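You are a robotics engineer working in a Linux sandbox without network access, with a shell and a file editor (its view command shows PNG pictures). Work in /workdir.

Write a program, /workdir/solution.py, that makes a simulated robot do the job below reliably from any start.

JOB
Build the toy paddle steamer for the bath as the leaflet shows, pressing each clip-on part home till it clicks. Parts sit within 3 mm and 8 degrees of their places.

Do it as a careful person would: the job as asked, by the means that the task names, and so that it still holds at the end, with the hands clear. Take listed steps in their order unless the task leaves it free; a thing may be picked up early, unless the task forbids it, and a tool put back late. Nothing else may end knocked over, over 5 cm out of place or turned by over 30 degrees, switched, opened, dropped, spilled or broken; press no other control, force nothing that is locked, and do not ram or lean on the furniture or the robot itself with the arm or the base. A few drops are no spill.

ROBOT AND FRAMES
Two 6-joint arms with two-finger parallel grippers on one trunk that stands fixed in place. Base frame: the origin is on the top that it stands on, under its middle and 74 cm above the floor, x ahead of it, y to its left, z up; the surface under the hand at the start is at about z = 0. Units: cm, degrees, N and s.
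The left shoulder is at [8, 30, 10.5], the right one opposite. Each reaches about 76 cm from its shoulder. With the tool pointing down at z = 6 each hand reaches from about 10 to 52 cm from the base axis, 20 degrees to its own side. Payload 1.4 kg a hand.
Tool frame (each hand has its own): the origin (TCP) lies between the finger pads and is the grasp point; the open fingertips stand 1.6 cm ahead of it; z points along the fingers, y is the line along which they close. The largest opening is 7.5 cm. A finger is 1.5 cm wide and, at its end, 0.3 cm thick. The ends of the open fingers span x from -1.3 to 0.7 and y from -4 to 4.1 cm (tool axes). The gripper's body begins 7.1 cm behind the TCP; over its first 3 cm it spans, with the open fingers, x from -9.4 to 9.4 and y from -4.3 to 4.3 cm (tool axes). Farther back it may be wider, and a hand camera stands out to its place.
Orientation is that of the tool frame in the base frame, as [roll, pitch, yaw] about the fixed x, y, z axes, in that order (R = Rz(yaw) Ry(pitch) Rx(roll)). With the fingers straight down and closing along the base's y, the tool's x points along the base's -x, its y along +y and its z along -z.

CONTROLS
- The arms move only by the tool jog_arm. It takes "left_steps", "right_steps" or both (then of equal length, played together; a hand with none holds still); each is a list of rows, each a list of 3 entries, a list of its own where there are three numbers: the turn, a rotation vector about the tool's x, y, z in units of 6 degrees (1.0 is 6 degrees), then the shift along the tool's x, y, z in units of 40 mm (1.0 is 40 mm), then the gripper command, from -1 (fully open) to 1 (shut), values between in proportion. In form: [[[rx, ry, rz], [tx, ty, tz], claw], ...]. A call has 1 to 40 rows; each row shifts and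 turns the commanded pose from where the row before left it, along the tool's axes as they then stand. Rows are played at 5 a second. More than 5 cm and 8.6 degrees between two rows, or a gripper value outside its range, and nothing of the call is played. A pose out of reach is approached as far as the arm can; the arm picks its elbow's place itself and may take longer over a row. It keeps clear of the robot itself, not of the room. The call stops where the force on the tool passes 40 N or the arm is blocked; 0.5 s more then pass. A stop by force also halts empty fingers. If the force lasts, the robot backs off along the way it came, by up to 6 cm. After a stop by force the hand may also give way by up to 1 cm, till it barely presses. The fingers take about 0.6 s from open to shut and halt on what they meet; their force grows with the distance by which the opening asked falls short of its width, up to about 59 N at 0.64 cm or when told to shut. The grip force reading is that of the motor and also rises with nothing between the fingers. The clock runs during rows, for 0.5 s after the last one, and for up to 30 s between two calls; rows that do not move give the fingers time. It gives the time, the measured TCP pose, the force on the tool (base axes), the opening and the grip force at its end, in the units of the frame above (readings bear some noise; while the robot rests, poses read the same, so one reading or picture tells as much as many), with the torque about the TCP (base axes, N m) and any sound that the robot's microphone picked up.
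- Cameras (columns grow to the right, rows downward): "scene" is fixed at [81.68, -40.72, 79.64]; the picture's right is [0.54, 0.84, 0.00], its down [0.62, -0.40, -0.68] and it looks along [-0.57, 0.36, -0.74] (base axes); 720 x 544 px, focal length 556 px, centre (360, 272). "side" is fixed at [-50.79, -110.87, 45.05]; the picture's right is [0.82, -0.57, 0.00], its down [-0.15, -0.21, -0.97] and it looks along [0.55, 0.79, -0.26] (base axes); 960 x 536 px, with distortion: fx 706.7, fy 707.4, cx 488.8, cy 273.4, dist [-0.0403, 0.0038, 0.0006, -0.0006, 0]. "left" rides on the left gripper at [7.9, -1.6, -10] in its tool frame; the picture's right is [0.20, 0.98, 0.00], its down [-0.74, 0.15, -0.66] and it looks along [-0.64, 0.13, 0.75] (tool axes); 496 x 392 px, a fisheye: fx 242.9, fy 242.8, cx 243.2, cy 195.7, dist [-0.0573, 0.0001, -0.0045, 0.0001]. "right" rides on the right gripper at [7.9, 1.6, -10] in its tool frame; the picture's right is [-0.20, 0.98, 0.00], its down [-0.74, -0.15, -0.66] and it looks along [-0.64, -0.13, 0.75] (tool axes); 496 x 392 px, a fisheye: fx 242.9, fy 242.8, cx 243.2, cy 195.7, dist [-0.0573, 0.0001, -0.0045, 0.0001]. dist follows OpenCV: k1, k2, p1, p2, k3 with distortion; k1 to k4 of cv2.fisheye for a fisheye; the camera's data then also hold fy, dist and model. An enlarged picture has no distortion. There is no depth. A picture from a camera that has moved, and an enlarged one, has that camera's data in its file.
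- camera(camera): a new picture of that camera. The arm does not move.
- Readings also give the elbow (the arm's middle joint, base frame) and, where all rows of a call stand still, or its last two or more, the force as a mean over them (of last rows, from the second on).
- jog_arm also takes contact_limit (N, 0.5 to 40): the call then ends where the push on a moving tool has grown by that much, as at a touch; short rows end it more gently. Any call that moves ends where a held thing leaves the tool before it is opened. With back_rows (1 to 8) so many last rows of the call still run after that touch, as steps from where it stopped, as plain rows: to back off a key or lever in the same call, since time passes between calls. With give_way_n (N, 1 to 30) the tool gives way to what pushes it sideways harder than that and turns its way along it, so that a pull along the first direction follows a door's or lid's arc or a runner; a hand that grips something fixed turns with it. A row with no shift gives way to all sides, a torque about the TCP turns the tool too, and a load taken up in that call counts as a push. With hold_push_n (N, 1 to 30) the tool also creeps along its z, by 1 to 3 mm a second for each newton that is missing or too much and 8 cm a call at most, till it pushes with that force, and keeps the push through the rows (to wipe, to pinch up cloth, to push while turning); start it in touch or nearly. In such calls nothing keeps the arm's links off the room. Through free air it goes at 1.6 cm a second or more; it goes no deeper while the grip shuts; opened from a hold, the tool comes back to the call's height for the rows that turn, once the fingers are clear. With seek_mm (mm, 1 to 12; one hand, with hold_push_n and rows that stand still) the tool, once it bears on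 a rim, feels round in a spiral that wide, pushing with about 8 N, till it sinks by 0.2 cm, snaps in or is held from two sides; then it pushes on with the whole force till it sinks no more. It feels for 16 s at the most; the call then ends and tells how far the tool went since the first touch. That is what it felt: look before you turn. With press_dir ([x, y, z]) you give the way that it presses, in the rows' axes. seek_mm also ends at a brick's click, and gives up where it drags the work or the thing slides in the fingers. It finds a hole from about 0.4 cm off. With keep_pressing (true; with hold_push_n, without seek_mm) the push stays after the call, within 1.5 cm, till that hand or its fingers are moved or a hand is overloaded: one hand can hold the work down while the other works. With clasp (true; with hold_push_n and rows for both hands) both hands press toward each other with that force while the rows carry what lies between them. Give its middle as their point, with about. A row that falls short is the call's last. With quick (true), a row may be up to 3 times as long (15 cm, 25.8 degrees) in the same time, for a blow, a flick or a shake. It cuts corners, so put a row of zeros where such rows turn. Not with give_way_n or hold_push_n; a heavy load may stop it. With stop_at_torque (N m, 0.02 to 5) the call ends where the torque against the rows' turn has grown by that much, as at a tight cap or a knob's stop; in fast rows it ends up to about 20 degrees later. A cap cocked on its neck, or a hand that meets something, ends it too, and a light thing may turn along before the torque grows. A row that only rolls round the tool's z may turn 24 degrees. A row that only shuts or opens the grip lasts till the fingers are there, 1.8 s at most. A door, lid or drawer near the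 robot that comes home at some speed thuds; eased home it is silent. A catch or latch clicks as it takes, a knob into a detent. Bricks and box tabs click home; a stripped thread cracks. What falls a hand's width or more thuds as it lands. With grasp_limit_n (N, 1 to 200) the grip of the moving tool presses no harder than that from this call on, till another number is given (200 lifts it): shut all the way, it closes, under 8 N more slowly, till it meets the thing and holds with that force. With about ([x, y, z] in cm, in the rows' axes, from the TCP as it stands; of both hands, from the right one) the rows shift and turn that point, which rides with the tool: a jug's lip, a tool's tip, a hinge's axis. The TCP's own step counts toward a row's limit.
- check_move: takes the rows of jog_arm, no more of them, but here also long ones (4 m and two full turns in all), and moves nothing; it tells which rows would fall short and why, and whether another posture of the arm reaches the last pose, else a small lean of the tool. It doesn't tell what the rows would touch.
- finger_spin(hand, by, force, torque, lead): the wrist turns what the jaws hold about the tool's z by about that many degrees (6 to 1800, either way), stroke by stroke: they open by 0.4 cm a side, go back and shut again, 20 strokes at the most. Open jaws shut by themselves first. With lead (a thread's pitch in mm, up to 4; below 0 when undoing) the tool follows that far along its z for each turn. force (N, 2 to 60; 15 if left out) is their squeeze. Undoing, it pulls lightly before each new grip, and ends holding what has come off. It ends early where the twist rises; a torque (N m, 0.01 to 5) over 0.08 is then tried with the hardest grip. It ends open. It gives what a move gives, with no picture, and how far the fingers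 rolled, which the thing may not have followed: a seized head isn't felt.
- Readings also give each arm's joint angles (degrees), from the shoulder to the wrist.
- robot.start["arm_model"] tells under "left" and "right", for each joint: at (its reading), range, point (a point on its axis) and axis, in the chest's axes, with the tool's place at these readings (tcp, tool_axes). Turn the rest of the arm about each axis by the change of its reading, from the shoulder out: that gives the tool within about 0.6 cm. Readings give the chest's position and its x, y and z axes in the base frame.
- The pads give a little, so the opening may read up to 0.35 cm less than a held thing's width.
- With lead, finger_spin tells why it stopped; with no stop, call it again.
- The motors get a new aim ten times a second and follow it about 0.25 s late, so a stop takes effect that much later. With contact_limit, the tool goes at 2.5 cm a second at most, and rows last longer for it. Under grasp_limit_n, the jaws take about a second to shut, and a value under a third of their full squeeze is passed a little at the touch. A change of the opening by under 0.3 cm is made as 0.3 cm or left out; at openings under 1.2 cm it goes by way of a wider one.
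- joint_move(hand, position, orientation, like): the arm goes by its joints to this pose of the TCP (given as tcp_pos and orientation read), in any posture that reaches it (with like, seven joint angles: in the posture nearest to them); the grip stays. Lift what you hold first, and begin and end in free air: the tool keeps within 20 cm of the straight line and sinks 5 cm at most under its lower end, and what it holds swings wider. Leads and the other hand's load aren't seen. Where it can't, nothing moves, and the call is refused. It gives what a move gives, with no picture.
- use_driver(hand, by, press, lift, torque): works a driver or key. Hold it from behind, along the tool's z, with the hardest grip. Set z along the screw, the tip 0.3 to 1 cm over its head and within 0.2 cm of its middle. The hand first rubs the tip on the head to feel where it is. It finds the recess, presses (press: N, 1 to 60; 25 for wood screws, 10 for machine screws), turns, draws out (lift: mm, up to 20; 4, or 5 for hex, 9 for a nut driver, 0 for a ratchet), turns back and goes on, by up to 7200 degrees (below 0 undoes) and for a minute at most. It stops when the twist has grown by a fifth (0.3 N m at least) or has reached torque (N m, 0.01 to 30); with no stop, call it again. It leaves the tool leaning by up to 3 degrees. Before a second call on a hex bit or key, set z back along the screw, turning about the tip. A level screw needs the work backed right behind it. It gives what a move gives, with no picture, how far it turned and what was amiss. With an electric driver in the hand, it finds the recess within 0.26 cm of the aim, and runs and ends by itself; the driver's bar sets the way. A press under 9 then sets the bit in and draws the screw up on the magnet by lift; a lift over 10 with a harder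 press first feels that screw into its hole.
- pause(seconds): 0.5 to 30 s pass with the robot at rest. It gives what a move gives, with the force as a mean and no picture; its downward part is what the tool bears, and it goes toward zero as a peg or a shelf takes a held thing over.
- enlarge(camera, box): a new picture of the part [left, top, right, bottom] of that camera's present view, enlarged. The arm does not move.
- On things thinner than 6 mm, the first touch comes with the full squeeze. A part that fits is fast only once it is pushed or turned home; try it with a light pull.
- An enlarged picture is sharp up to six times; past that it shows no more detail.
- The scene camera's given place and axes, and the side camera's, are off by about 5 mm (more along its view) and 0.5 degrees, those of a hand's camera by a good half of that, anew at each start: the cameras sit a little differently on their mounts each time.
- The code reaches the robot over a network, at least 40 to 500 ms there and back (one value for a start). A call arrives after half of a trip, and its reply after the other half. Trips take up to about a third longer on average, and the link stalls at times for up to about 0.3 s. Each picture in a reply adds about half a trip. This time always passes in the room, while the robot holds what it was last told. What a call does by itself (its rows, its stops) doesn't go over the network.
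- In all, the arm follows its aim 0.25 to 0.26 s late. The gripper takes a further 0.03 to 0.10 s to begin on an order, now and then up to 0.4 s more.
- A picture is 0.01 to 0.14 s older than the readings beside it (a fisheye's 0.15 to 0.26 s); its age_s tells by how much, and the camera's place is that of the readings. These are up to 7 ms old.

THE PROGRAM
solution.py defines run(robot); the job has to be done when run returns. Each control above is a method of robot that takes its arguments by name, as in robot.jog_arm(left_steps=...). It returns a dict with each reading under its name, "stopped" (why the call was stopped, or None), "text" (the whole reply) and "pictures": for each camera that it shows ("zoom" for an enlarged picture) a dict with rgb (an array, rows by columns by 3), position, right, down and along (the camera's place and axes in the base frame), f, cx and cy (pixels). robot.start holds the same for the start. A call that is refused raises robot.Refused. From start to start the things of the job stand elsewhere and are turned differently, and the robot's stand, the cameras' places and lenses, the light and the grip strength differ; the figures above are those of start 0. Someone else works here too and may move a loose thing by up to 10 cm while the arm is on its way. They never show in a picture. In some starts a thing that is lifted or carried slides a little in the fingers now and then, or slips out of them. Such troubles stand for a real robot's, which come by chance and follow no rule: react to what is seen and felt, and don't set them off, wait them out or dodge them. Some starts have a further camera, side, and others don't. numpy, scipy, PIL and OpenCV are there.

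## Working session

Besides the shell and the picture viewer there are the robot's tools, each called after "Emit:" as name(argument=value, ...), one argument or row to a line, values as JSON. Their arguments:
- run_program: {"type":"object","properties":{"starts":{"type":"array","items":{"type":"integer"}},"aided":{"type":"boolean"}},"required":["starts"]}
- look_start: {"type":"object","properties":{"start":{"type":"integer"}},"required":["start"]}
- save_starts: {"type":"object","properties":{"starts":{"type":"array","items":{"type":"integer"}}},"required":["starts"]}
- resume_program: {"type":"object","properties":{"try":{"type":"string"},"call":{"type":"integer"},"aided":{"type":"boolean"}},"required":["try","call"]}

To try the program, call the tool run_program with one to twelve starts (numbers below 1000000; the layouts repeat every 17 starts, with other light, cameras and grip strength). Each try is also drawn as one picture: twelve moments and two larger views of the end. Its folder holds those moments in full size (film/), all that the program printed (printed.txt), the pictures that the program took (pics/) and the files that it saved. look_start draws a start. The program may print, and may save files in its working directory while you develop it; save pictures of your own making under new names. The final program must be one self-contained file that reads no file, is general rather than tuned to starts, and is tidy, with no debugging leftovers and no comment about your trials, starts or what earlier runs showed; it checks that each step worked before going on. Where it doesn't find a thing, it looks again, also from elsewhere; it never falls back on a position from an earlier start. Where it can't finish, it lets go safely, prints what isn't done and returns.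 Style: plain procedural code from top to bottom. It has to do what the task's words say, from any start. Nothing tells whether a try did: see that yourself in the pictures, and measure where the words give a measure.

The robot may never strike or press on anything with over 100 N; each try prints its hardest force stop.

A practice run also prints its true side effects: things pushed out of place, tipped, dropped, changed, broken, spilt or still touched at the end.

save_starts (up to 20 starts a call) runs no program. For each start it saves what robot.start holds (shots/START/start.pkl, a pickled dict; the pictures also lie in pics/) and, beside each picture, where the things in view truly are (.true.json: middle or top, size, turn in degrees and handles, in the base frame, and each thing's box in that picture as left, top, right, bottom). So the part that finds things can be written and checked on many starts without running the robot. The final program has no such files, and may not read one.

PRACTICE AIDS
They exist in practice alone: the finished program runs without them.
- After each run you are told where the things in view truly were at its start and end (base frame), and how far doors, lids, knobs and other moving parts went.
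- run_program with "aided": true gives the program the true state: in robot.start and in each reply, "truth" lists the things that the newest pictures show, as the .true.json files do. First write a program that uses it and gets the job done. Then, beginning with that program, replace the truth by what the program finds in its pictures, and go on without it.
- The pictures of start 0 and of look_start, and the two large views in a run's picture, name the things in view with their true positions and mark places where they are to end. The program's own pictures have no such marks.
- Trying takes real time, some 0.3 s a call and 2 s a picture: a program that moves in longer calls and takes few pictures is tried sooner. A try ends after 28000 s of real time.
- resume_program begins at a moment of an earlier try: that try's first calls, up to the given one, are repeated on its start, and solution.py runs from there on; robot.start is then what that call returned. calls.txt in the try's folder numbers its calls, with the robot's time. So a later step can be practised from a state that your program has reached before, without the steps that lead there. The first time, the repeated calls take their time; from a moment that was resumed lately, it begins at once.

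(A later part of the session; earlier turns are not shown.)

View /workdir/v/s.jpg

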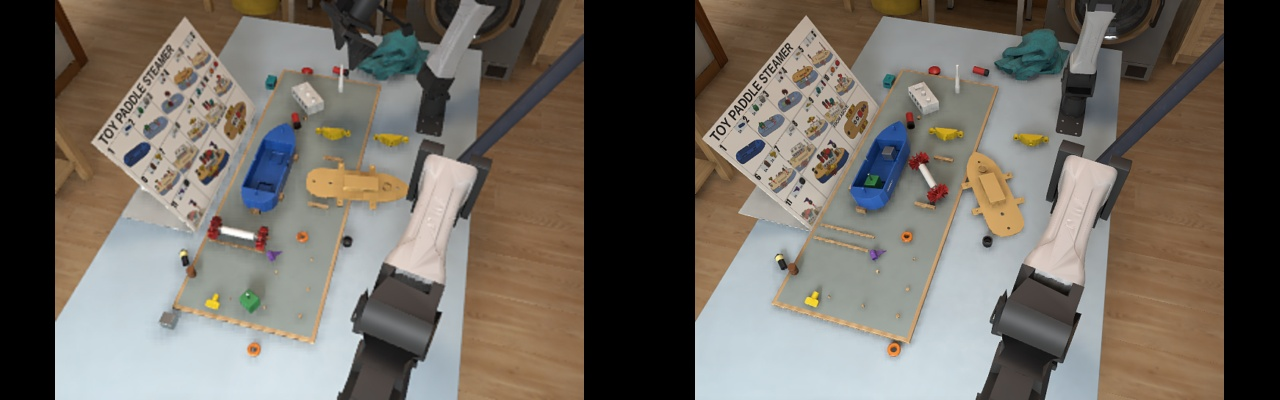

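```bash
cd /workdir && cat p/20_shapes.py | sed -n 1,164p; cat p/75_drag.py
```

```text
# ---------------------------------------------------------------- the shapes, each with its foot at z = 0

STERN = [(-12.8, 0), (-12.51, 2.19), (-11.3, 3.71), (-9.53, 4.3)]
BOW = [(13.09, 0), (11.5, 1.89), (9.0, 3.49), (6.11, 4.3)]


def both_sides(outline):
    return outline + [(x, -y) for x, y in outline if y]


def socket(x, a, b):
    ends, sides = box(a, a + 0.22, -b - 0.22, b + 0.22, 0.4, 1.12, "blue"), box(-a, a, b, b + 0.22, 0.4, 1.12, "blue")
    return [put(s, shift(x, 0, 0)) for s in twice(ends, sides)]


def hull_shape():
    top, aft, fore, beam, inner, slot, half = 3.96, STERN[-1][0], BOW[-1][0], 4.31, 3.9, -0.5, 0.36
    solids = [prism(both_sides(end), 0, top, "blue") for end in (STERN, BOW)]
    solids += [box(aft, fore, -inner, inner, 0, 0.4, "blue")]
    solids += mirrored(box(slot - half, slot + half, inner, beam, 0, 2.75, "blue"), *[
        slab([(end, 0), (slot + s * half, 0), (slot + s * half, top - 0.35), (slot + s * 0.55, top), (end, top)],
             inner, beam, "blue") for end, s in ((aft, -1), (fore, 1))])
    solids += [pin(x, 0, 0.29, top, top + 1.59, "blue") for x in (-10.9, 9.5)]
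    return solids + socket(-6.9, 1.755, 1.555) + socket(3.5, 1.45, 1.45)


def deck_shape():
    top = 0.4
    solids = [prism(both_sides(STERN + BOW), 0, top, "tan")]
    for x in (-4.4, 3.4):
        solids += mirrored(box(x - 0.79, x + 0.79, 4.2, 6.59, 0.04, top, "tan"),
                           pin(x, 5.5, 0.245, top, top + 0.69, "tan", 0.06))
    block = [(0.4 + i * (4.18 - u), j * (1.965 - v)) for i in (1, -1) for j in (1, -1)
             for u, v in ((0, 0.3), (0.03, 0.17), (0.1, 0.08), (0.18, 0.03), (0.3, 0))]
    solids += [prism(block, top, 1.56, "tan"),
               put(lathe([(1.17, top), (1.17, 0.9), (1.0, 0.9), (1.0, top)], "tan"), shift(6.98, 0, 0))]
    return solids + [put(spot(r, "none"), shift(x, 0, top)) for x, r in ((-10.9, 0.34), (-6.9, 0.43), (9.5, 0.34))]


def motor_shape():
    return [box(-1.6, 1.6, -1.4, 1.4, 0, 3.2, "green", 0.13), pin(0, 0, 0.25, 3.2, 5.4, "steel", 0.12)]


def ballast_shape():
    """Nearly a cube, with its edges taken off."""
    corners = np.array([(x, y, z) for x in (-1, 1) for y in (-1, 1) for z in (-1, 1)])
    points = corners[:, None] * ((1.3, 1.3, 1.2) - 0.115 * (1 - np.eye(3))) + (0, 0, 1.2)
    return [convex(points.reshape(-1, 3), "steel")]


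def shaft_shape():
    """The paddle shaft lies along y, with its axis at z = 0."""
    r, half, axle, inside, outside = 0.85, 3.74, 0.3, 4.8, 6.19
    tube = lathe([(axle, -inside), (axle, -half), (r - 0.08, -half), (r, 0.08 - half), (r, half - 0.08),
                  (r - 0.08, half), (axle, half), (axle, inside)], "white")
    disc = lathe([(0, inside), (0.4, inside), (0.4, 5.29), (1.9, 5.29), (1.9, 5.7), (0.4, 5.7), (0.4, outside),
                  (0, outside)], "red", 24)
    blades = [put(box(-2.59, 2.59, inside, outside, -0.1, 0.1, "red"), pose(ry(a))) for a in range(0, 180, 30)]
    return [put(tube, pose(rx(-90)))] + mirrored(put(disc, pose(rx(-90))), *blades)


def mast_shape():
    return [lathe([(0, 1.5), (0.3, 1.5), (0.3, 0), (0.745, 0), (0.745, 1.99), (0.595, 2.45), (0.595, 5.5), (0.345, 5.5),
                   (0.345, 9.11), (0.265, 9.19), (0, 9.19)], "white")]


def lantern_shape():
    return [lathe([(0, 1.4), (0.32, 1.4), (0.32, 0), (0.685, 0), (0.685, 2.08), (0.785, 2.08), (0.785, 3.2),
                   (0.89, 3.2), (0.18, 3.9), (0, 3.9)], ["black"] * 4 + ["cream"] * 2 + ["black"] * 3)]


def barrel_shape():
    half = [(0, 0), (0.765, 0), (0.835, 0.31), (0.855, 0.6), (0.855, 0.795)]
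    return [lathe(half + [(r, 2.6 - z) for r, z in half[::-1]],
                  ["brown"] * 3 + ["black", "brown", "black"] + ["brown"] * 3)]


def knob_shape():
    neck, top, corner = 1.38, 2.8, 0.42
    blade = [(i * (1.4 - corner + corner * np.cos(a)), z + j * corner * (np.sin(a) - 1))
             for i in (1, -1) for z, j in ((neck, -1), (top, 1)) for a in np.radians(np.arange(0, 91, 18))]
    return [lathe([(0, 1.2), (0.36, 1.2), (0.36, 0), (0.6, 0), (0.6, neck), (0, neck)], "yellow"),
            slab(blade, -0.275, 0.275, "yellow")]


def cabin_shape():
    a, b, top = 4.65, 2.45, 2.98
    return ([box(-a, a, -b, b, 0, top, "white"), box(2.26, 3.94, -1.23, 1.23, top, top + 0.7, "white"),
             put(oblong(2 * a - 0.8, 2 * b - 0.8, "none"), pose(rx(180)))]
            + [pin(x, 0, 0.6, top, 4.0, "white", 0.1) for x in (-3.3, -0.3)]
            + twice(*[put(spot(0.43, "glass"), pose(rx(90), (1.7 * k, -b - 0.03, 1.99))) for k in range(-2, 3)]))


def guard_shape():
    arch = [(2.78, 0), (3.0, 0.17), (2.26, 1.16), (1.21, 1.81), (0, 2.04)]
    eye = lathe([(0.29, 0), (0.75, 0), (0.75, 0.78), (0.29, 0.78), (0.29, 0)], "yellow")
    return [slab(arch + [(-x, z) for x, z in arch[:-1]], -1.15, 1.15, "yellow"),
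            put(oblong(5.3, 1.9, "none"), pose(rx(180))),
            lathe([(0.9, 1.6), (0.9, 2.08), (0, 2.08)], "yellow"), pin(0, 0, 0.44, 2.08, 2.98, "yellow")
            ] + twice(put(eye, shift(3.9, 0, 0)), box(2.5, 3.4, -0.45, 0.45, 0, 0.57, "yellow"))


def wheelhouse_shape():
    a, b, top = 1.29, 1.69, 2.38
    return ([box(-a, a, -b, b, 0, top, "teal"), pin(0, 0, 0.395, top, 2.99, "teal"),
             put(oblong(1.8, 2.6, "none"), pose(rx(180)))]
            + twice(put(oblong(1.6, 0.81, "glass"), pose(rx(90), (0, -b - 0.01, 1.59))),
                    put(oblong(2.4, 0.81, "glass"), pose(rz(90) @ rx(90), (a + 0.01, 0, 1.59)))))


def funnel_shape():
    return [lathe([(0.7, 0), (1.0, 0), (1.0, 3.6), (1.045, 3.6), (1.045, 4.6), (0.635, 4.6), (0.635, 3.6),
                   (0.635, 0.07), (0.7, 0)], ["red"] * 2 + ["black"] * 4 + ["red"] * 2)]


def ring_shape():
    return [lathe([(0.675, 0), (1.117, 0), (1.297, 0.196), (1.297, 0.589), (1.117, 0.785), (0.675, 0.785),
                   (0.52, 0.63), (0.52, 0.155), (0.675, 0)], "orange")]


def roof_shape():
    return [lathe([(0, 0.7), (0.45, 0.7), (0.45, 0), (1.79, 0), (1.79, 0.79), (1.07, 1.18), (0.45, 1.43), (0, 1.5)],
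                  "red", 32)]


def basket_shape():
    return [lathe([(0.41, 0), (1.045, 0), (1.045, 0.49), (1.14, 0.49), (1.14, 1.495), (0.84, 1.495), (0.84, 0.49),
                   (0.41, 0.49), (0.41, 0)], "black")]


def flag_shape():
    r = 0.695
    return [lathe([(0, 1.2), (0.4, 1.2), (0.4, 0.08), (0.46, 0), (r, 0), (r, 1.1), (r, 1.19), (r, 1.9), (0.595, 2.0),
                   (0, 2.0)], ["purple"] * 5 + ["none"] + ["purple"] * 3),
            slab([(-0.6, 0.5), (-0.6, 1.9), (-2.99, 1.19)], -0.1, 0.1, "purple")]


MAST_PEG, LEAFLET_FOOT = (33, -10, 0), (-0.5, 11.1, 0)


def board_shape():
    """The board with its cradle, rails and pegs, in the boat's frame."""
    solids = [box(-39.44, 38.45, -20.97, 8.93, -0.9, 0, "wood"),
              put(oblong(76.42, 28.43, "mat"), shift(-0.5, -6.02, 0))]
    solids += mirrored(*[box(x - 0.78, x + 0.78, 4.39, 5.2, 0, 1.36, "wood") for x in (-8.0, 4.7)])
    solids += [box(x - 0.4, x + 0.4, -1.19, 1.19, 0, 1.36, "wood") for x in (-13.28, 13.58)]
    solids += [box(x - 0.28, x + 0.28, -5.6, 7.55, 0, 0.38, "wood") for x in (-22.8, -19.2)]
    solids += [box(x - 0.4, x + 0.4, -16.35, -11.4, 0, 0.8, "wood") for x in (-8.3, 6.7)]
    pegs = ((-29, -17, 0.4, 0.48), (-35, -17, 0.4, 0.48), (-22, -16, 0.3, 0.48), (-27, -9.5, 0.3, 0.78),
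            (-35, -9.5, 0.25, 0.78), (-35, -2, 0.2, 0.78), (25, -3, 0.5, 0.78), (19.5, -3, 0.5, 0.78),
            (*MAST_PEG[:2], 0.25, 0.78))
    return solids + [pin(x, y, r, 0, high, "wood") for x, y, r, high in pegs]


# A finger in the tool's frame, with its pad at y = 0: z, then its back and front in x and its inside and outside in y.
FINGER = np.array([(1.33, -0.7, 0.61, 0, 0.24), (-1.6, -3.03, 0.76, 0.05, 0.655), (-5.9, -6.9, 1.0, 0.32, 2.3),
                   (-6.6, -9.4, 1.0, 0.37, 2.3)])


def finger_shape():
    rings = [[(x, y, z) for x in (back, front) for y in (inner, outer)] for z, back, front, inner, outer in FINGER]
    return [convex(a + b, "hand") for a, b in zip(rings, rings[1:])]


# ---------------------------------------------------------------- sliding a part out of a corner

def plan_drag(world, part):
    """A way to slide a part by its top to where it can be taken: arm, tool's pose, point of contact and shift."""
    kind, field = part["kind"], room(world, part)
    points, middle = apply(part["T"], skin(kind)[:400]), middle_of(kind, part["T"])
    apart = norm((points - middle)[:, :2])
    point = np.r_[middle[:2], points[apart < apart.min() + 0.4, 2].max()]
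    ground, ways, plans = cv2.erode(field["layers"][..., 0], np.ones((3, 3), np.uint8)), [], []
    for heading in range(0, 360, 30):
        for length in (2.5, 5, 8, 12):
            way = length * world["boat"][:3, :3] @ rz(heading)[:, 0]
            moved = points + np.linspace(0, 1, 25)[:, None, None] * way
            rub = (ground[cells(CORNER, CELLS, moved)] > moved[..., 2] + 0.15).mean(1)
            if rub.max() > rub[0] + 0.02:
                break
            ways.append((take_price(world, dict(part, T=shift(*way) @ part["T"]), field) + 0.1 * length, way))
    for arm in world["arms"].values():
        tools = np.array([pose(R, point - R @ (TIP - np.clip(2.4 * R[2], -0.6, 0.6) * (1, 0, 0)))
                          for R in pointing(arm, point)])
        for price, way in sorted(ways, key=lambda pair: pair[0])[:12]:
            prices = np.max([hand_prices(arm, field, shift(*share * way) @ tools, np.zeros(len(tools)), 2.5)
                             for share in (0, 0.33, 0.67, 1)], 0)
            plans.append((price + prices.min(), arm, tools[prices.argmin()], point, way))
    return [plan[1:] for plan in sorted(plans, key=lambda plan: plan[0])[:6] if plan[0] < np.inf]


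def drag(world, part):
    """Slides a part that can't be taken to a better place, with a fingertip on its top. Tells whether it tried."""
    kind, planned = part["kind"], part["T"]
    for arm, goal, point, way in plan_drag(world, part):
        note("PUSH", kind, arm["hand"], way, "tool z", goal[:3, 2], posture(arm, goal))  #DEV
        make_way(world, arm)
        if not allowed(arm, goal) or not hover(world, arm, goal, 3, 2):
            continue
        look_round(world, arm, point, part)
        for reach in (0.8, 0.3, 0.3):
            look_at(world, arm, part, reach)
            if part["T"] is None or not alike(kind, part["T"], planned, 1.5, 20):
                return True
            off = middle_of(kind, part["T"]) - middle_of(kind, planned)
            come_down(arm, shift(*off + UP) @ goal)
        jog(arm, [], 0, rest=3)
        if feel_down(arm, shift(*off) @ goal, -1.0, 0.25):
            start, push = tool(arm), 1.5 * unit(way) - 3 * UP
            for done in np.linspace(0, 1, int(norm(way)) + 2)[:, None] * way:
                if not bear(arm, shift(*done) @ start, point + done, push, 0.4) or norm(arm["force"][:2]) > 20:
                    break
                note("      drag", (tool(arm) - start)[:3, 3] - done, arm["force"])  #DEV
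            part.update(T=shift(*(tool(arm) - start)[:2, 3], 0) @ part["T"], failed=0)
        rise_by(arm, 4)
        jog(arm, [], 2, rest=2)
        look_at(world, arm, part, 1.5)
        return True
    return False
```

```bash
cd /workdir && cat p/50_look.py p/45_room.py
```

```text
# ---------------------------------------------------------------- looking, and learning where the hands truly are

PICTURE_AGE = 0.3


class BoardMoved(Exception):
    """A hand's camera doesn't show the board and the boat where they should be."""


def jaws(arm):
    """The shapes and poses of the two fingers, the palm and what the hand holds."""
    T = tool(arm)
    held = [(SHAPES[arm["held"]["kind"]], T @ arm["held"]["grip"])] if arm["held"] else []
    return [(finger, T @ shift(0, side * arm["gap"] / 2, 0)) for side, finger in FINGERS.items()] + [(PALM, T)] + held


def bodies(world, without=None):
    """The shapes and poses of the parts whose places are known."""
    return [(SHAPES[part["kind"]], part["T"]) for part in world["parts"]
            if part["T"] is not None and part is not without]


def hiding(world, arm, landmarks):
    """All that may hide the landmarks."""
    return jaws(arm) + [body for body in bodies(world) if not any(body[1] is T for _, T in landmarks)]


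def camera(arm):
    return tool(arm) @ mount(arm)


def hand_view(arm, point, radius):
    """An enlarged picture of the hand's camera that shows radius cm round the point."""
    lens, X = arm["lens"], apply(inv(camera(arm)), point)
    size, off = np.array(lens["rgb"].shape[1::-1]), np.arctan2(norm(X[:2]), X[2])
    half = np.clip(lens["f"] * np.arctan(radius / norm(X)), 41, size.min() / 2 - 10)
    middle = [lens["cx"], lens["cy"]] + lens["f"] * off * (1 + lens["dist"][0] * off ** 2) * unit(X[:2])
    middle = np.clip(middle, half + 1, size - half - 1)
    time.sleep(PICTURE_AGE * arm.pop("moved", False))
    reply = arm["robot"].enlarge(camera=arm["hand"], box=[int(v) for v in np.r_[middle - half, middle + half]])
    DEV["rgb"] = reply["pictures"]["zoom"]["rgb"]  #DEV
    return make_view(reply["pictures"]["zoom"], camera(arm))


def find_mount(arm):
    """Fits the open fingers to the picture. Gives the fit's support, and how far the camera is off its given place."""
    view, T = hand_view(arm, apply(tool(arm), [-1, 0, -1]), 8), tool(arm)
    pieces, palm = [(finger, inv(T) @ M) for finger, M in jaws(arm)[:2]], jaws(arm)[2:]
    starts = [shift(*deeper * unit(T[:3, 3] - view["T"][:3, 3])) @ T for deeper in np.linspace(-1.6, 1.6, 9)]
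    starts += [shift(*slide(view, [(finger, S @ M) for finger, M in pieces], palm, 0.9)) @ S for S in starts]
    best = max((fit(view, pieces, S, spread(0.001, 0.4), 0.15, palm, np.zeros(3), T, rounds=4) for S in starts),
               key=lambda result: result["support"])
    note("mount", arm["hand"], best["support"], (inv(T) @ best["T"])[:3, 3])  #DEV
    show("mount", view, [(f, best["T"] @ M) for f, M in pieces])  #DEV
    return best["support"], -(inv(T) @ best["T"])[:3, 3]


def camera_shift(arm, errors, reference, local):
    """How the camera that these errors give lies off a reference pose, and how that changes with each error."""
    def off(e):
        return difference(frames_of(arm, errors=e)[6] @ mount(arm, e), reference, local)

    here = off(errors)
    return here, np.array([off(errors + 1e-5 * step) - here for step in np.eye(24)]).T / 1e-5


def locate(world, arm, view, landmarks, point, starts=(HERE,)):
    """Corrects the arm's errors and the view's pose by fitting landmarks near the point. Tells whether they fitted.

    If the board is among them and in plain view, but doesn't fit, what the arm is doing is broken off.
    """
    before, local = arm["errors"], apply(inv(view["T"]), point)
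    floor = np.linalg.inv(spread(0.04, 0.015))
    H = camera_shift(arm, before, view["T"], local)[1]
    expected = H @ arm["doubt"] @ H.T + floor
    prior, reach = np.linalg.inv(expected), min(2 * np.sqrt(np.trace(expected[3:, 3:])), 1.2)
    others, result = hiding(world, arm, landmarks), dict(support=-1)
    keep("locate", view, others, marks=[([k for k in SHAPES if SHAPES[k] is s][0], T) for s, T in landmarks], point=point, prior=prior, reach=reach) if DEV.get("keep_locate") else 0  #DEV
    for wide in (reach, 0.5 * reach, 2 * reach):
        for start in starts if result["support"] < 0.68 else ():
            T = fit(view, landmarks, start, prior, wide, others, point, HERE, 400, 2 + (wide > 0.4))["T"]
            result = max(result, fit(view, landmarks, T, prior, 0.1, others, point, HERE, 700, 1),
                         key=lambda r: r["support"])
    d = difference(result["T"], HERE, point)
    note("locate", arm["hand"], "reach %.2f support %.2f n %d" % (reach, result["support"], result["points"]),  #DEV
         np.degrees(d[:3]), d[3:], "chi %.1f" % (d @ prior @ d))  #DEV
    show("locate", view, [(s, result["T"] @ T) for s, T in landmarks], others)  #DEV
    in_view = arm["located"] and result["points"] > 100 and landmarks[-1][0] is SHAPES["board"]
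    if in_view and world["alarms_left"] and (result["support"] < 0.44 or d @ prior @ d > 150):
        world.update(alarms_left=world["alarms_left"] - 1, astray=arm)
        raise BoardMoved("the board is not where it was")
    if result["support"] < 0.48 or result["points"] < 60 or d @ prior @ d > (80 if arm["located"] else 40):
        return False
    view["T"] = inv(result["T"]) @ view["T"]
    for _ in range(3):
        off, H = camera_shift(arm, arm["errors"], view["T"], local)
        expected = H @ arm["doubt"] @ H.T + floor
        gain = arm["doubt"] @ H.T @ np.linalg.inv(expected)
        arm["errors"] = before + gain @ (H @ (arm["errors"] - before) - off)
    learnt = expected - np.linalg.inv(np.linalg.inv(expected) + result["data"])
    arm["doubt"] = arm["doubt"] - gain @ learnt @ gain.T
    return True


def at_height(view, uv, z):
    """The points at this height that the pixels show."""
    ray = rays(view, uv) @ view["T"][:3, :3].T
    return view["T"][:3, 3] + ray * (z - view["T"][2, 3]) / np.minimum(ray[..., 2:], -1e-3)


def gaze(arm, point, distance, lean, sway=0, roll=0, aside=0):
    """The posture at which the camera looks at the point from this far, or by some degrees past the fingers."""
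    outward = np.degrees(np.arctan2(*(point - arm["shoulder"][:3, 3])[1::-1]))
    R = rz(outward) @ ry(90 - lean) @ rz(sway) @ rx(roll) @ TOOL[:3, :3]
    return posture(arm, pose(R, point - R @ apply(mount(arm), rx(aside) @ [0, 0, distance])))


def all_pixels(view):
    return np.moveaxis(np.indices(view["size"][::-1])[::-1], 0, -1)


def shown(view, kind, T, others):
    """The share of a part that is in the picture and not hidden by the others."""
    X = apply(inv(view["T"]) @ T, skin(kind)[:100])
    return (in_picture(view, pixels(view, X)) & (cast(view, others, pixels(view, X))[0] > X[:, 2])).mean()


def spot_hull(arm):
    """Looks for the hull from where the hand is. Gives the view and the hull's pose in it, if it is found."""
    view = hand_view(arm, apply(camera(arm), [0, 0, 30]), 40)
    X = at_height(view, all_pixels(view), 3)
    blue = likeness(view["image"], "blue") * (np.abs(X[..., :2] - (40, 0)) < (22, 45)).all(-1)
    point = X[np.unravel_index(cv2.GaussianBlur(blue, (0, 0), 20).argmax(), blue.shape)]
    view = hand_view(arm, point, 22)
    result = search(view, "hull", point, 9, lambda R: R[:, 2, 2] > 0.94, jaws(arm), depth=4)
    note("hull", result["score"], result["support"])  #DEV
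    show("hull", view, [(SHAPES["hull"], result["T"])], jaws(arm))  #DEV
    found = result["support"] > 0.62 and shown(view, "hull", result["T"], jaws(arm)) > 0.75
    return view, result["T"] if found else None


def boat_marks(world, without=None):
    """The boat as far as it is built, but for the paddle shaft, which may have turned."""
    return [(SHAPES[part["kind"]], part["T"]) for part in world["parts"]
            if part["seated"] and part is not without and part["kind"] != "shaft"]


def landmarks_of(world):
    """The board and the boat."""
    return boat_marks(world) + [(SHAPES["board"], world["boat"])]


def first_bearings(world, arm):
    """Takes the hand's bearings from the hull, wherever that is seen. Tells whether it was.

    What the left hand sees settles where the boat is taken to be.
    """
    view, T = spot_hull(arm)
    if T is None:
        return False
    if arm["hand"] == "left":
        world["boat"] = pose(turn_between(T[:3, 2], UP) @ T[:3, :3], np.r_[T[:2, 3], BOARD_TOP])
        world["leaflet"] = world["boat"] @ shift(*LEAFLET_FOOT)
        world["parts"] = [dict(kind="hull", T=world["boat"].copy(), seated=True)]
        world["ground"] = fixed_heights(world)
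    eye, thought, seen = view["T"][:3, 3], world["boat"][:3, 3], T[:3, 3]
    swung = nudge(HERE, np.r_[rotvec(turn_between(unit(thought - eye), unit(seen - eye))), 0, 0, 0], eye)
    starts = T @ inv(world["boat"]), swung, shift(*seen - apply(swung, thought)) @ swung, shift(*seen - thought)
    return locate(world, arm, view, landmarks_of(world), thought, starts)


def more_bearings(world, arm):
    """Learns the arm's errors by looking at the boat in several postures. Tells whether they agree."""
    middle, good, bad = apply(world["boat"], [0, 0, 2]), 0, 0
    for looks in ((33, 14, 0, 0), (30, 16, 20, 60), (30, 18, -20, -60), (32, 24, 0, 0),
                  (32, 14, -20, 25), (32, 14, 20, -25)):
        q = gaze(arm, middle, *looks)
        if good < 4 and bad < good + 2 and travel(world, arm, q):
            fitted = locate(world, arm, hand_view(arm, middle, 18), landmarks_of(world), middle)
            good, bad = good + fitted, bad + (not fitted)
    note("errors", np.degrees(arm["errors"][:9]), arm["errors"][9:12], np.degrees(arm["errors"][18:21]), arm["errors"][21:])  #DEV
    return good > max(bad, 1)


def calibrate(world, arm):
    """Learns where the arm's camera sits, where the boat is, and the arm's errors. Tells whether that worked."""
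    mounts = [(0.4, np.zeros(3))]
    postures = [own_side(arm, [-base, -20, 5, pitch, 0, roll]) for base, pitch, roll in
                ((35, 65, 0), (50, 65, 0), (22, 70, 0), (35, 75, 35), (45, 55, -30), (60, 75, 0), (10, 75, 0))]
    for q in postures:
        if max(support for support, _ in mounts) < 0.6:
            jog(arm, [q], WIDEST)
            mounts.append(find_mount(arm))
    for q in postures:
        if not arm["located"]:
            arm.update(errors=np.r_[np.zeros(21), max(mounts, key=lambda found: found[0])[1]],
                       doubt=np.diag(DOUBT ** 2))
            jog(arm, [q], WIDEST)
            arm["located"] = first_bearings(world, arm) and more_bearings(world, arm)
    return arm["located"]
# ---------------------------------------------------------------- keeping clear of things

CELL = 0.2
RINGS = np.array([0, 1, 2, 3, 5, 7, 9, 11, 14, 17, 20, 25, 32])
CORNER, CELLS = np.array([-30.0, -85.0]), (525, 850)


@cache
def skin(kind):
    """Points close together all over a shape, but for the board's great flat faces."""
    shape, chance = SHAPES[kind], np.random.default_rng(0)
    faces = np.repeat(shape["F"], np.ceil(shape["area"] * (shape["area"] < 300) / 0.007).astype(int), 0)
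    points = (shape["V"][faces] * chance.dirichlet([1, 1, 1], len(faces))[:, :, None]).sum(1)
    return chance.permutation(np.vstack([points, shape["V"]]))


def cells(corner, shape, points):
    ij = np.clip(((points[..., :2] - corner) / CELL).astype(int), 0, np.array(shape[:2]) - 1)
    return ij[..., 0], ij[..., 1]


def pile(corner, heights, points):
    np.maximum.at(heights, cells(corner, heights.shape, points), points[:, 2].astype(np.float32))


def make_field(corner, heights):
    """For each cell of a height map, the greatest heights within rings of growing size."""
    layers = [heights]
    for k in range(1, RINGS[-1] + 1):
        heights = cv2.dilate(heights, cv2.getStructuringElement(cv2.MORPH_CROSS if k % 2 else cv2.MORPH_RECT, (3, 3)))
        if k in RINGS:
            layers.append(heights)
    return dict(corner=corner, layers=np.stack(layers, -1))


def clearance(field, centres, radii):
    """The least gap between each set of balls and the things of the field."""
    layers = field["layers"]
    above = centres[..., 2:].astype(np.float32) - layers[cells(field["corner"], layers.shape, centres)]
    across = (np.r_[0, RINGS[:-1] + 0.5] * CELL).astype(np.float32)
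    distance = np.sqrt((np.maximum(above, 0) ** 2 + across ** 2).min(-1)) + np.minimum(above[..., 0], 0)
    return (np.minimum(distance, RINGS[-1] * CELL) - radii).min(-1)


def over_board(boat, points, margin=0):
    """Tells which points lie over the board, or within the margin round it."""
    local, corners = (points[..., :2] - boat[:2, 3]) @ boat[:2, :2], SHAPES["board"]["V"][:, :2]
    return ((local > corners.min(0) - margin) & (local < corners.max(0) + margin)).all(-1)


def fixed_heights(world):
    """The height map of the table with the board, the leaflet's stand and the robot's own feet."""
    stand, xy = world["leaflet"], CORNER + CELL * (np.moveaxis(np.indices(CELLS), 0, -1) + 0.5)
    heights = np.where(over_board(world["boat"], xy), BOARD_TOP, 0).astype(np.float32)
    pile(CORNER, heights, apply(world["boat"], skin("board")))
    x, y = np.moveaxis((xy - stand[:2, 3]) @ stand[:2, :2], -1, 0)
    leaflet = (np.abs(x) < 22) & (y > 0)
    heights[leaflet] = np.minimum(0.18 + 1.75 * y[leaflet], 28)
    left, right = (frames_of(arm)[0, :2, 3] for arm in world["arms"].values())
    across = unit(left - right)
    xy = (xy - (left + right) / 2) @ np.array([(across[1], -across[0]), across]).T + (6, 0)
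    for side in SIDE.values():
        heights[(np.abs(xy - (6, 30 * side)) < (4.2, 10.2)).all(-1)] = 2
        heights[norm(xy - (6, 30 * side)) < 6.5] = 14
    heights[norm(xy) < 6.5] = 5
    heights[(np.abs(xy + (10, 0)) < (13.5, 3.5)).all(-1)] = 99
    return heights


def room(world, without=None, step=None):
    """The field of all that stands on the table, but for one part; with a step, as it will be when that is due."""
    heights = world["ground"].copy()
    earlier = LEAFLET[:LEAFLET.index(step)] if step else []
    for kind, T in ([(s["kind"], seat_of(world, s)) for s in earlier]
                    + [(part["kind"], part["T"]) for part in world["parts"] if part is not without]):
        if T is not None:
            pile(CORNER, heights, apply(T, skin(kind)))
    return make_field(CORNER, heights)


def own_field(kind, T, floor):
    """The field of one part alone, on a floor of this height."""
    reach = SHAPES[kind]["radius"] + 7
    corner = apply(T, SHAPES[kind]["middle"])[:2] - reach
    heights = np.full((int(2 * reach / CELL),) * 2, floor, np.float32)
    pile(corner, heights, apply(T, skin(kind)))
    return make_field(corner, heights)


def hand_balls():
    """Balls that fill the hand, fingertips first: x, y, z, radius and the share of the opening that they move by."""
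    balls = []
    for below in (0.12, 0.45, 0.85, 1.35, 2.0, 2.8, 3.7, 4.8, 6.0, 7.2):
        z = FINGER[0, 0] - below
        back, front, inner, outer = (np.interp(-z, -FINGER[:, 0], column) for column in FINGER[:, 1:].T)
        r = (outer - inner) / 2
        for x in np.linspace(back + r, front - r, int(np.clip((front - back) / (4 * r) + 1.5, 4, 5))):
            balls += [(x, side * (inner + r), z, r, side / 2) for side in (1, -1)]
    balls += [(-8.9, side * 1.3, -6.6, 1.2, side / 2) for side in (1, -1)]
    balls += [(x, y, -7.7, 1.8, 0) for x in (-8.3, -5.5, -2.7, 0.1) for y in (-3, -1, 1, 3)]
    balls += [(-4.4, 0, z, 3.6, 0) for z in (-11, -14.5)]
    balls += [(x, y, z, r, 0) for x, z, r in ((8.8, -11.2, 2.1), (5.5, -12.5, 1.2), (2, -12.5, 1.2))
              for y in (-1.5, 1.5)]
    return np.array(balls)


HAND = hand_balls()


def hand_clearance(field, T, opening, balls=HAND):
    """The clearance of the hand at each of the poses T."""
    if len(T) > 1000:
        halves = zip(np.array_split(T, 2), np.array_split(np.broadcast_to(opening, len(T)), 2))
        return np.concatenate([hand_clearance(field, *half, balls) for half in halves])
    local = balls[:, :3] + np.multiply.outer(np.multiply.outer(opening, balls[:, 4]), [0, 1, 0])
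    return clearance(field, local @ np.swapaxes(T[:, :3, :3], 1, 2) + T[:, None, :3, 3], balls[:, 3])


def arm_clearance(field, frames):
    """The clearance of the forearm and wrist from the field, and of the hand from its own upper arm."""
    shoulder, elbow, wrist, hand = (frames[:, j, None, :3, 3] for j in (1, 2, 3, 4))
    balls = np.concatenate([elbow + np.linspace(0, 1, 5)[:, None] * (wrist - elbow), hand], 1)
    T = frames[:, 6]
    ends = np.array([(9, 0, -11), (0, 0, 0), (-8, 0, -7)]) @ np.swapaxes(T[:, :3, :3], 1, 2) + T[:, None, :3, 3]
    share = np.clip(((ends - shoulder) * (elbow - shoulder)).sum(-1, keepdims=True) / norm(LINKS[2]) ** 2, 0, 1)
    return np.minimum(clearance(field, balls, 4.8), norm(ends - shoulder - share * (elbow - shoulder)).min(1) - 7)


def clearance_at(arm, field, q, opening):
    """The clearance of the arm and of what it holds, at each of the postures q."""
    frames = frames_of(arm, q)
    T = frames[:, 6]
    gap = np.minimum(hand_clearance(field, T, opening), arm_clearance(field, frames))
    if arm["held"]:
        kind = arm["held"]["kind"]
        points = apply(arm["held"]["grip"], skin(kind)[:int(80 * SHAPES[kind]["radius"])])
        gap = np.minimum(gap, clearance(field, points @ np.swapaxes(T[:, :3, :3], 1, 2) + T[:, None, :3, 3], 0.1))
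    return gap


def raised(arm, q, height):
    """A posture near q with the tool higher by about this much; the tool leans outward where it has to."""
    for lean in (0, 1, 2, 3):
        T = shift(0, 0, height) @ tool(arm, q)
        T[:3, :3] = rot(-np.radians(lean * height) * frames_of(arm, q)[1, :3, 1]) @ T[:3, :3]
        if leeway(arm, posture(arm, T)) > 0:
            return posture(arm, T)
    return q - [0, 1.3 * height, 0, 0, 0, 0]


def exits(arm, q):
    """Ways from a posture into the open: upward, or back along the fingers first."""
    back = posture(arm, tool(arm, q) @ shift(0, 0, -5))
    return ([[raised(arm, q, h) for h in heights] for heights in ((2,), (5,), (3, 10), (5, 16))]
            + [[back, raised(arm, back, h)] for h in (3, 10) if leeway(arm, back) > 0])


def clear_way(field, arm, goal, high):
    """The shortest of some ways to a posture that keeps well clear of everything, else the roomiest.

    There is none if the hand would meet something toward the way's end.
    """
    start, tried = arm["aim"], []
    ends = chain(np.array([start, goal]))[:, 6, :3, 3]
    room_at_ends = clearance_at(arm, field, np.array([start, goal]), arm["gap"])
    ways = [] if high else [[goal]] + [out + back[::-1] + [goal] for out in exits(arm, start)
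                                       for back in exits(arm, goal)]
    ways.sort(key=lambda way: norm(np.diff([start] + way, axis=0)).sum())
    ways += [[raised(arm, start, h), np.r_[start[0], bent, 0, start[5]], np.r_[goal[0], bent, 0, goal[5]],
              raised(arm, goal, h), goal] for bent in ((-15, 15, 45), (0, -10, 45)) for h in (5, 12)]
    for way in ways:
        q = np.vstack([between(a, b, 0.6, 2) for a, b in zip([start] + way, way)])
        away, gaps = norm(chain(q)[:, 6, None, :3, 3] - ends), clearance_at(arm, field, q, arm["gap"])
        needed = np.minimum(1.2 if arm["located"] else 1.5, (room_at_ends - 0.3 + 0.25 * away).min(1))
        tried.append(((gaps - needed).min(), (gaps[away[:, 1] < away[:, 0]] < -0.15).any(), way))
        if tried[-1][0] >= -0.01:
            break
    _, barred, way = max(tried, key=lambda t: t[0])
    note("travel", arm["hand"], goal, len(tried), "short %.2f" % max(t[0] for t in tried), "BARRED" * int(barred))  #DEV
    return [] if barred else way


def travel(world, arm, goal, opening=None):
    """Takes the arm to a posture, if need be by a high way, and sets the fingers there. Tells whether it got there."""
    for high in (False, True) if leeway(arm, goal) > -1 else ():
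        if arm["adrift"]:
            steady(arm)
        way = clear_way(room(world, arm["held"]), arm, goal, high)
        if not way:
            return False
        if jog(arm, np.repeat(way, 2, 0), rest=0):
            return opening is None or abs(min(opening, WIDEST) - arm["opening"]) < 0.1 or jog(arm, [], opening, rest=2)
        note("TRAVEL CUT SHORT", arm["q"], goal)  #DEV
        jog(arm, [raised(arm, arm["aim"], 3)], rest=2)
        if arm["held"] and dropped(arm):
            return False
    return False


def allowed(arm, goal):
    """Asks the robot whether the arm may come down to a pose of the tool without meeting the robot itself."""
    q = posture(arm, goal)
    path = [arm["aim"], *between(arm["aim"], raised(arm, q, 12), 10, 25), raised(arm, q, 6), raised(arm, q, 3), q]
    try:
        text = arm["robot"].check_move(**{arm["hand"] + "_steps": rows_for(path, arm["opening"])})["text"]
    except arm["robot"].Refused:
        return True
    note("   allowed?", text)  #DEV
    return f" {len(path) - 1} (row" not in text
```

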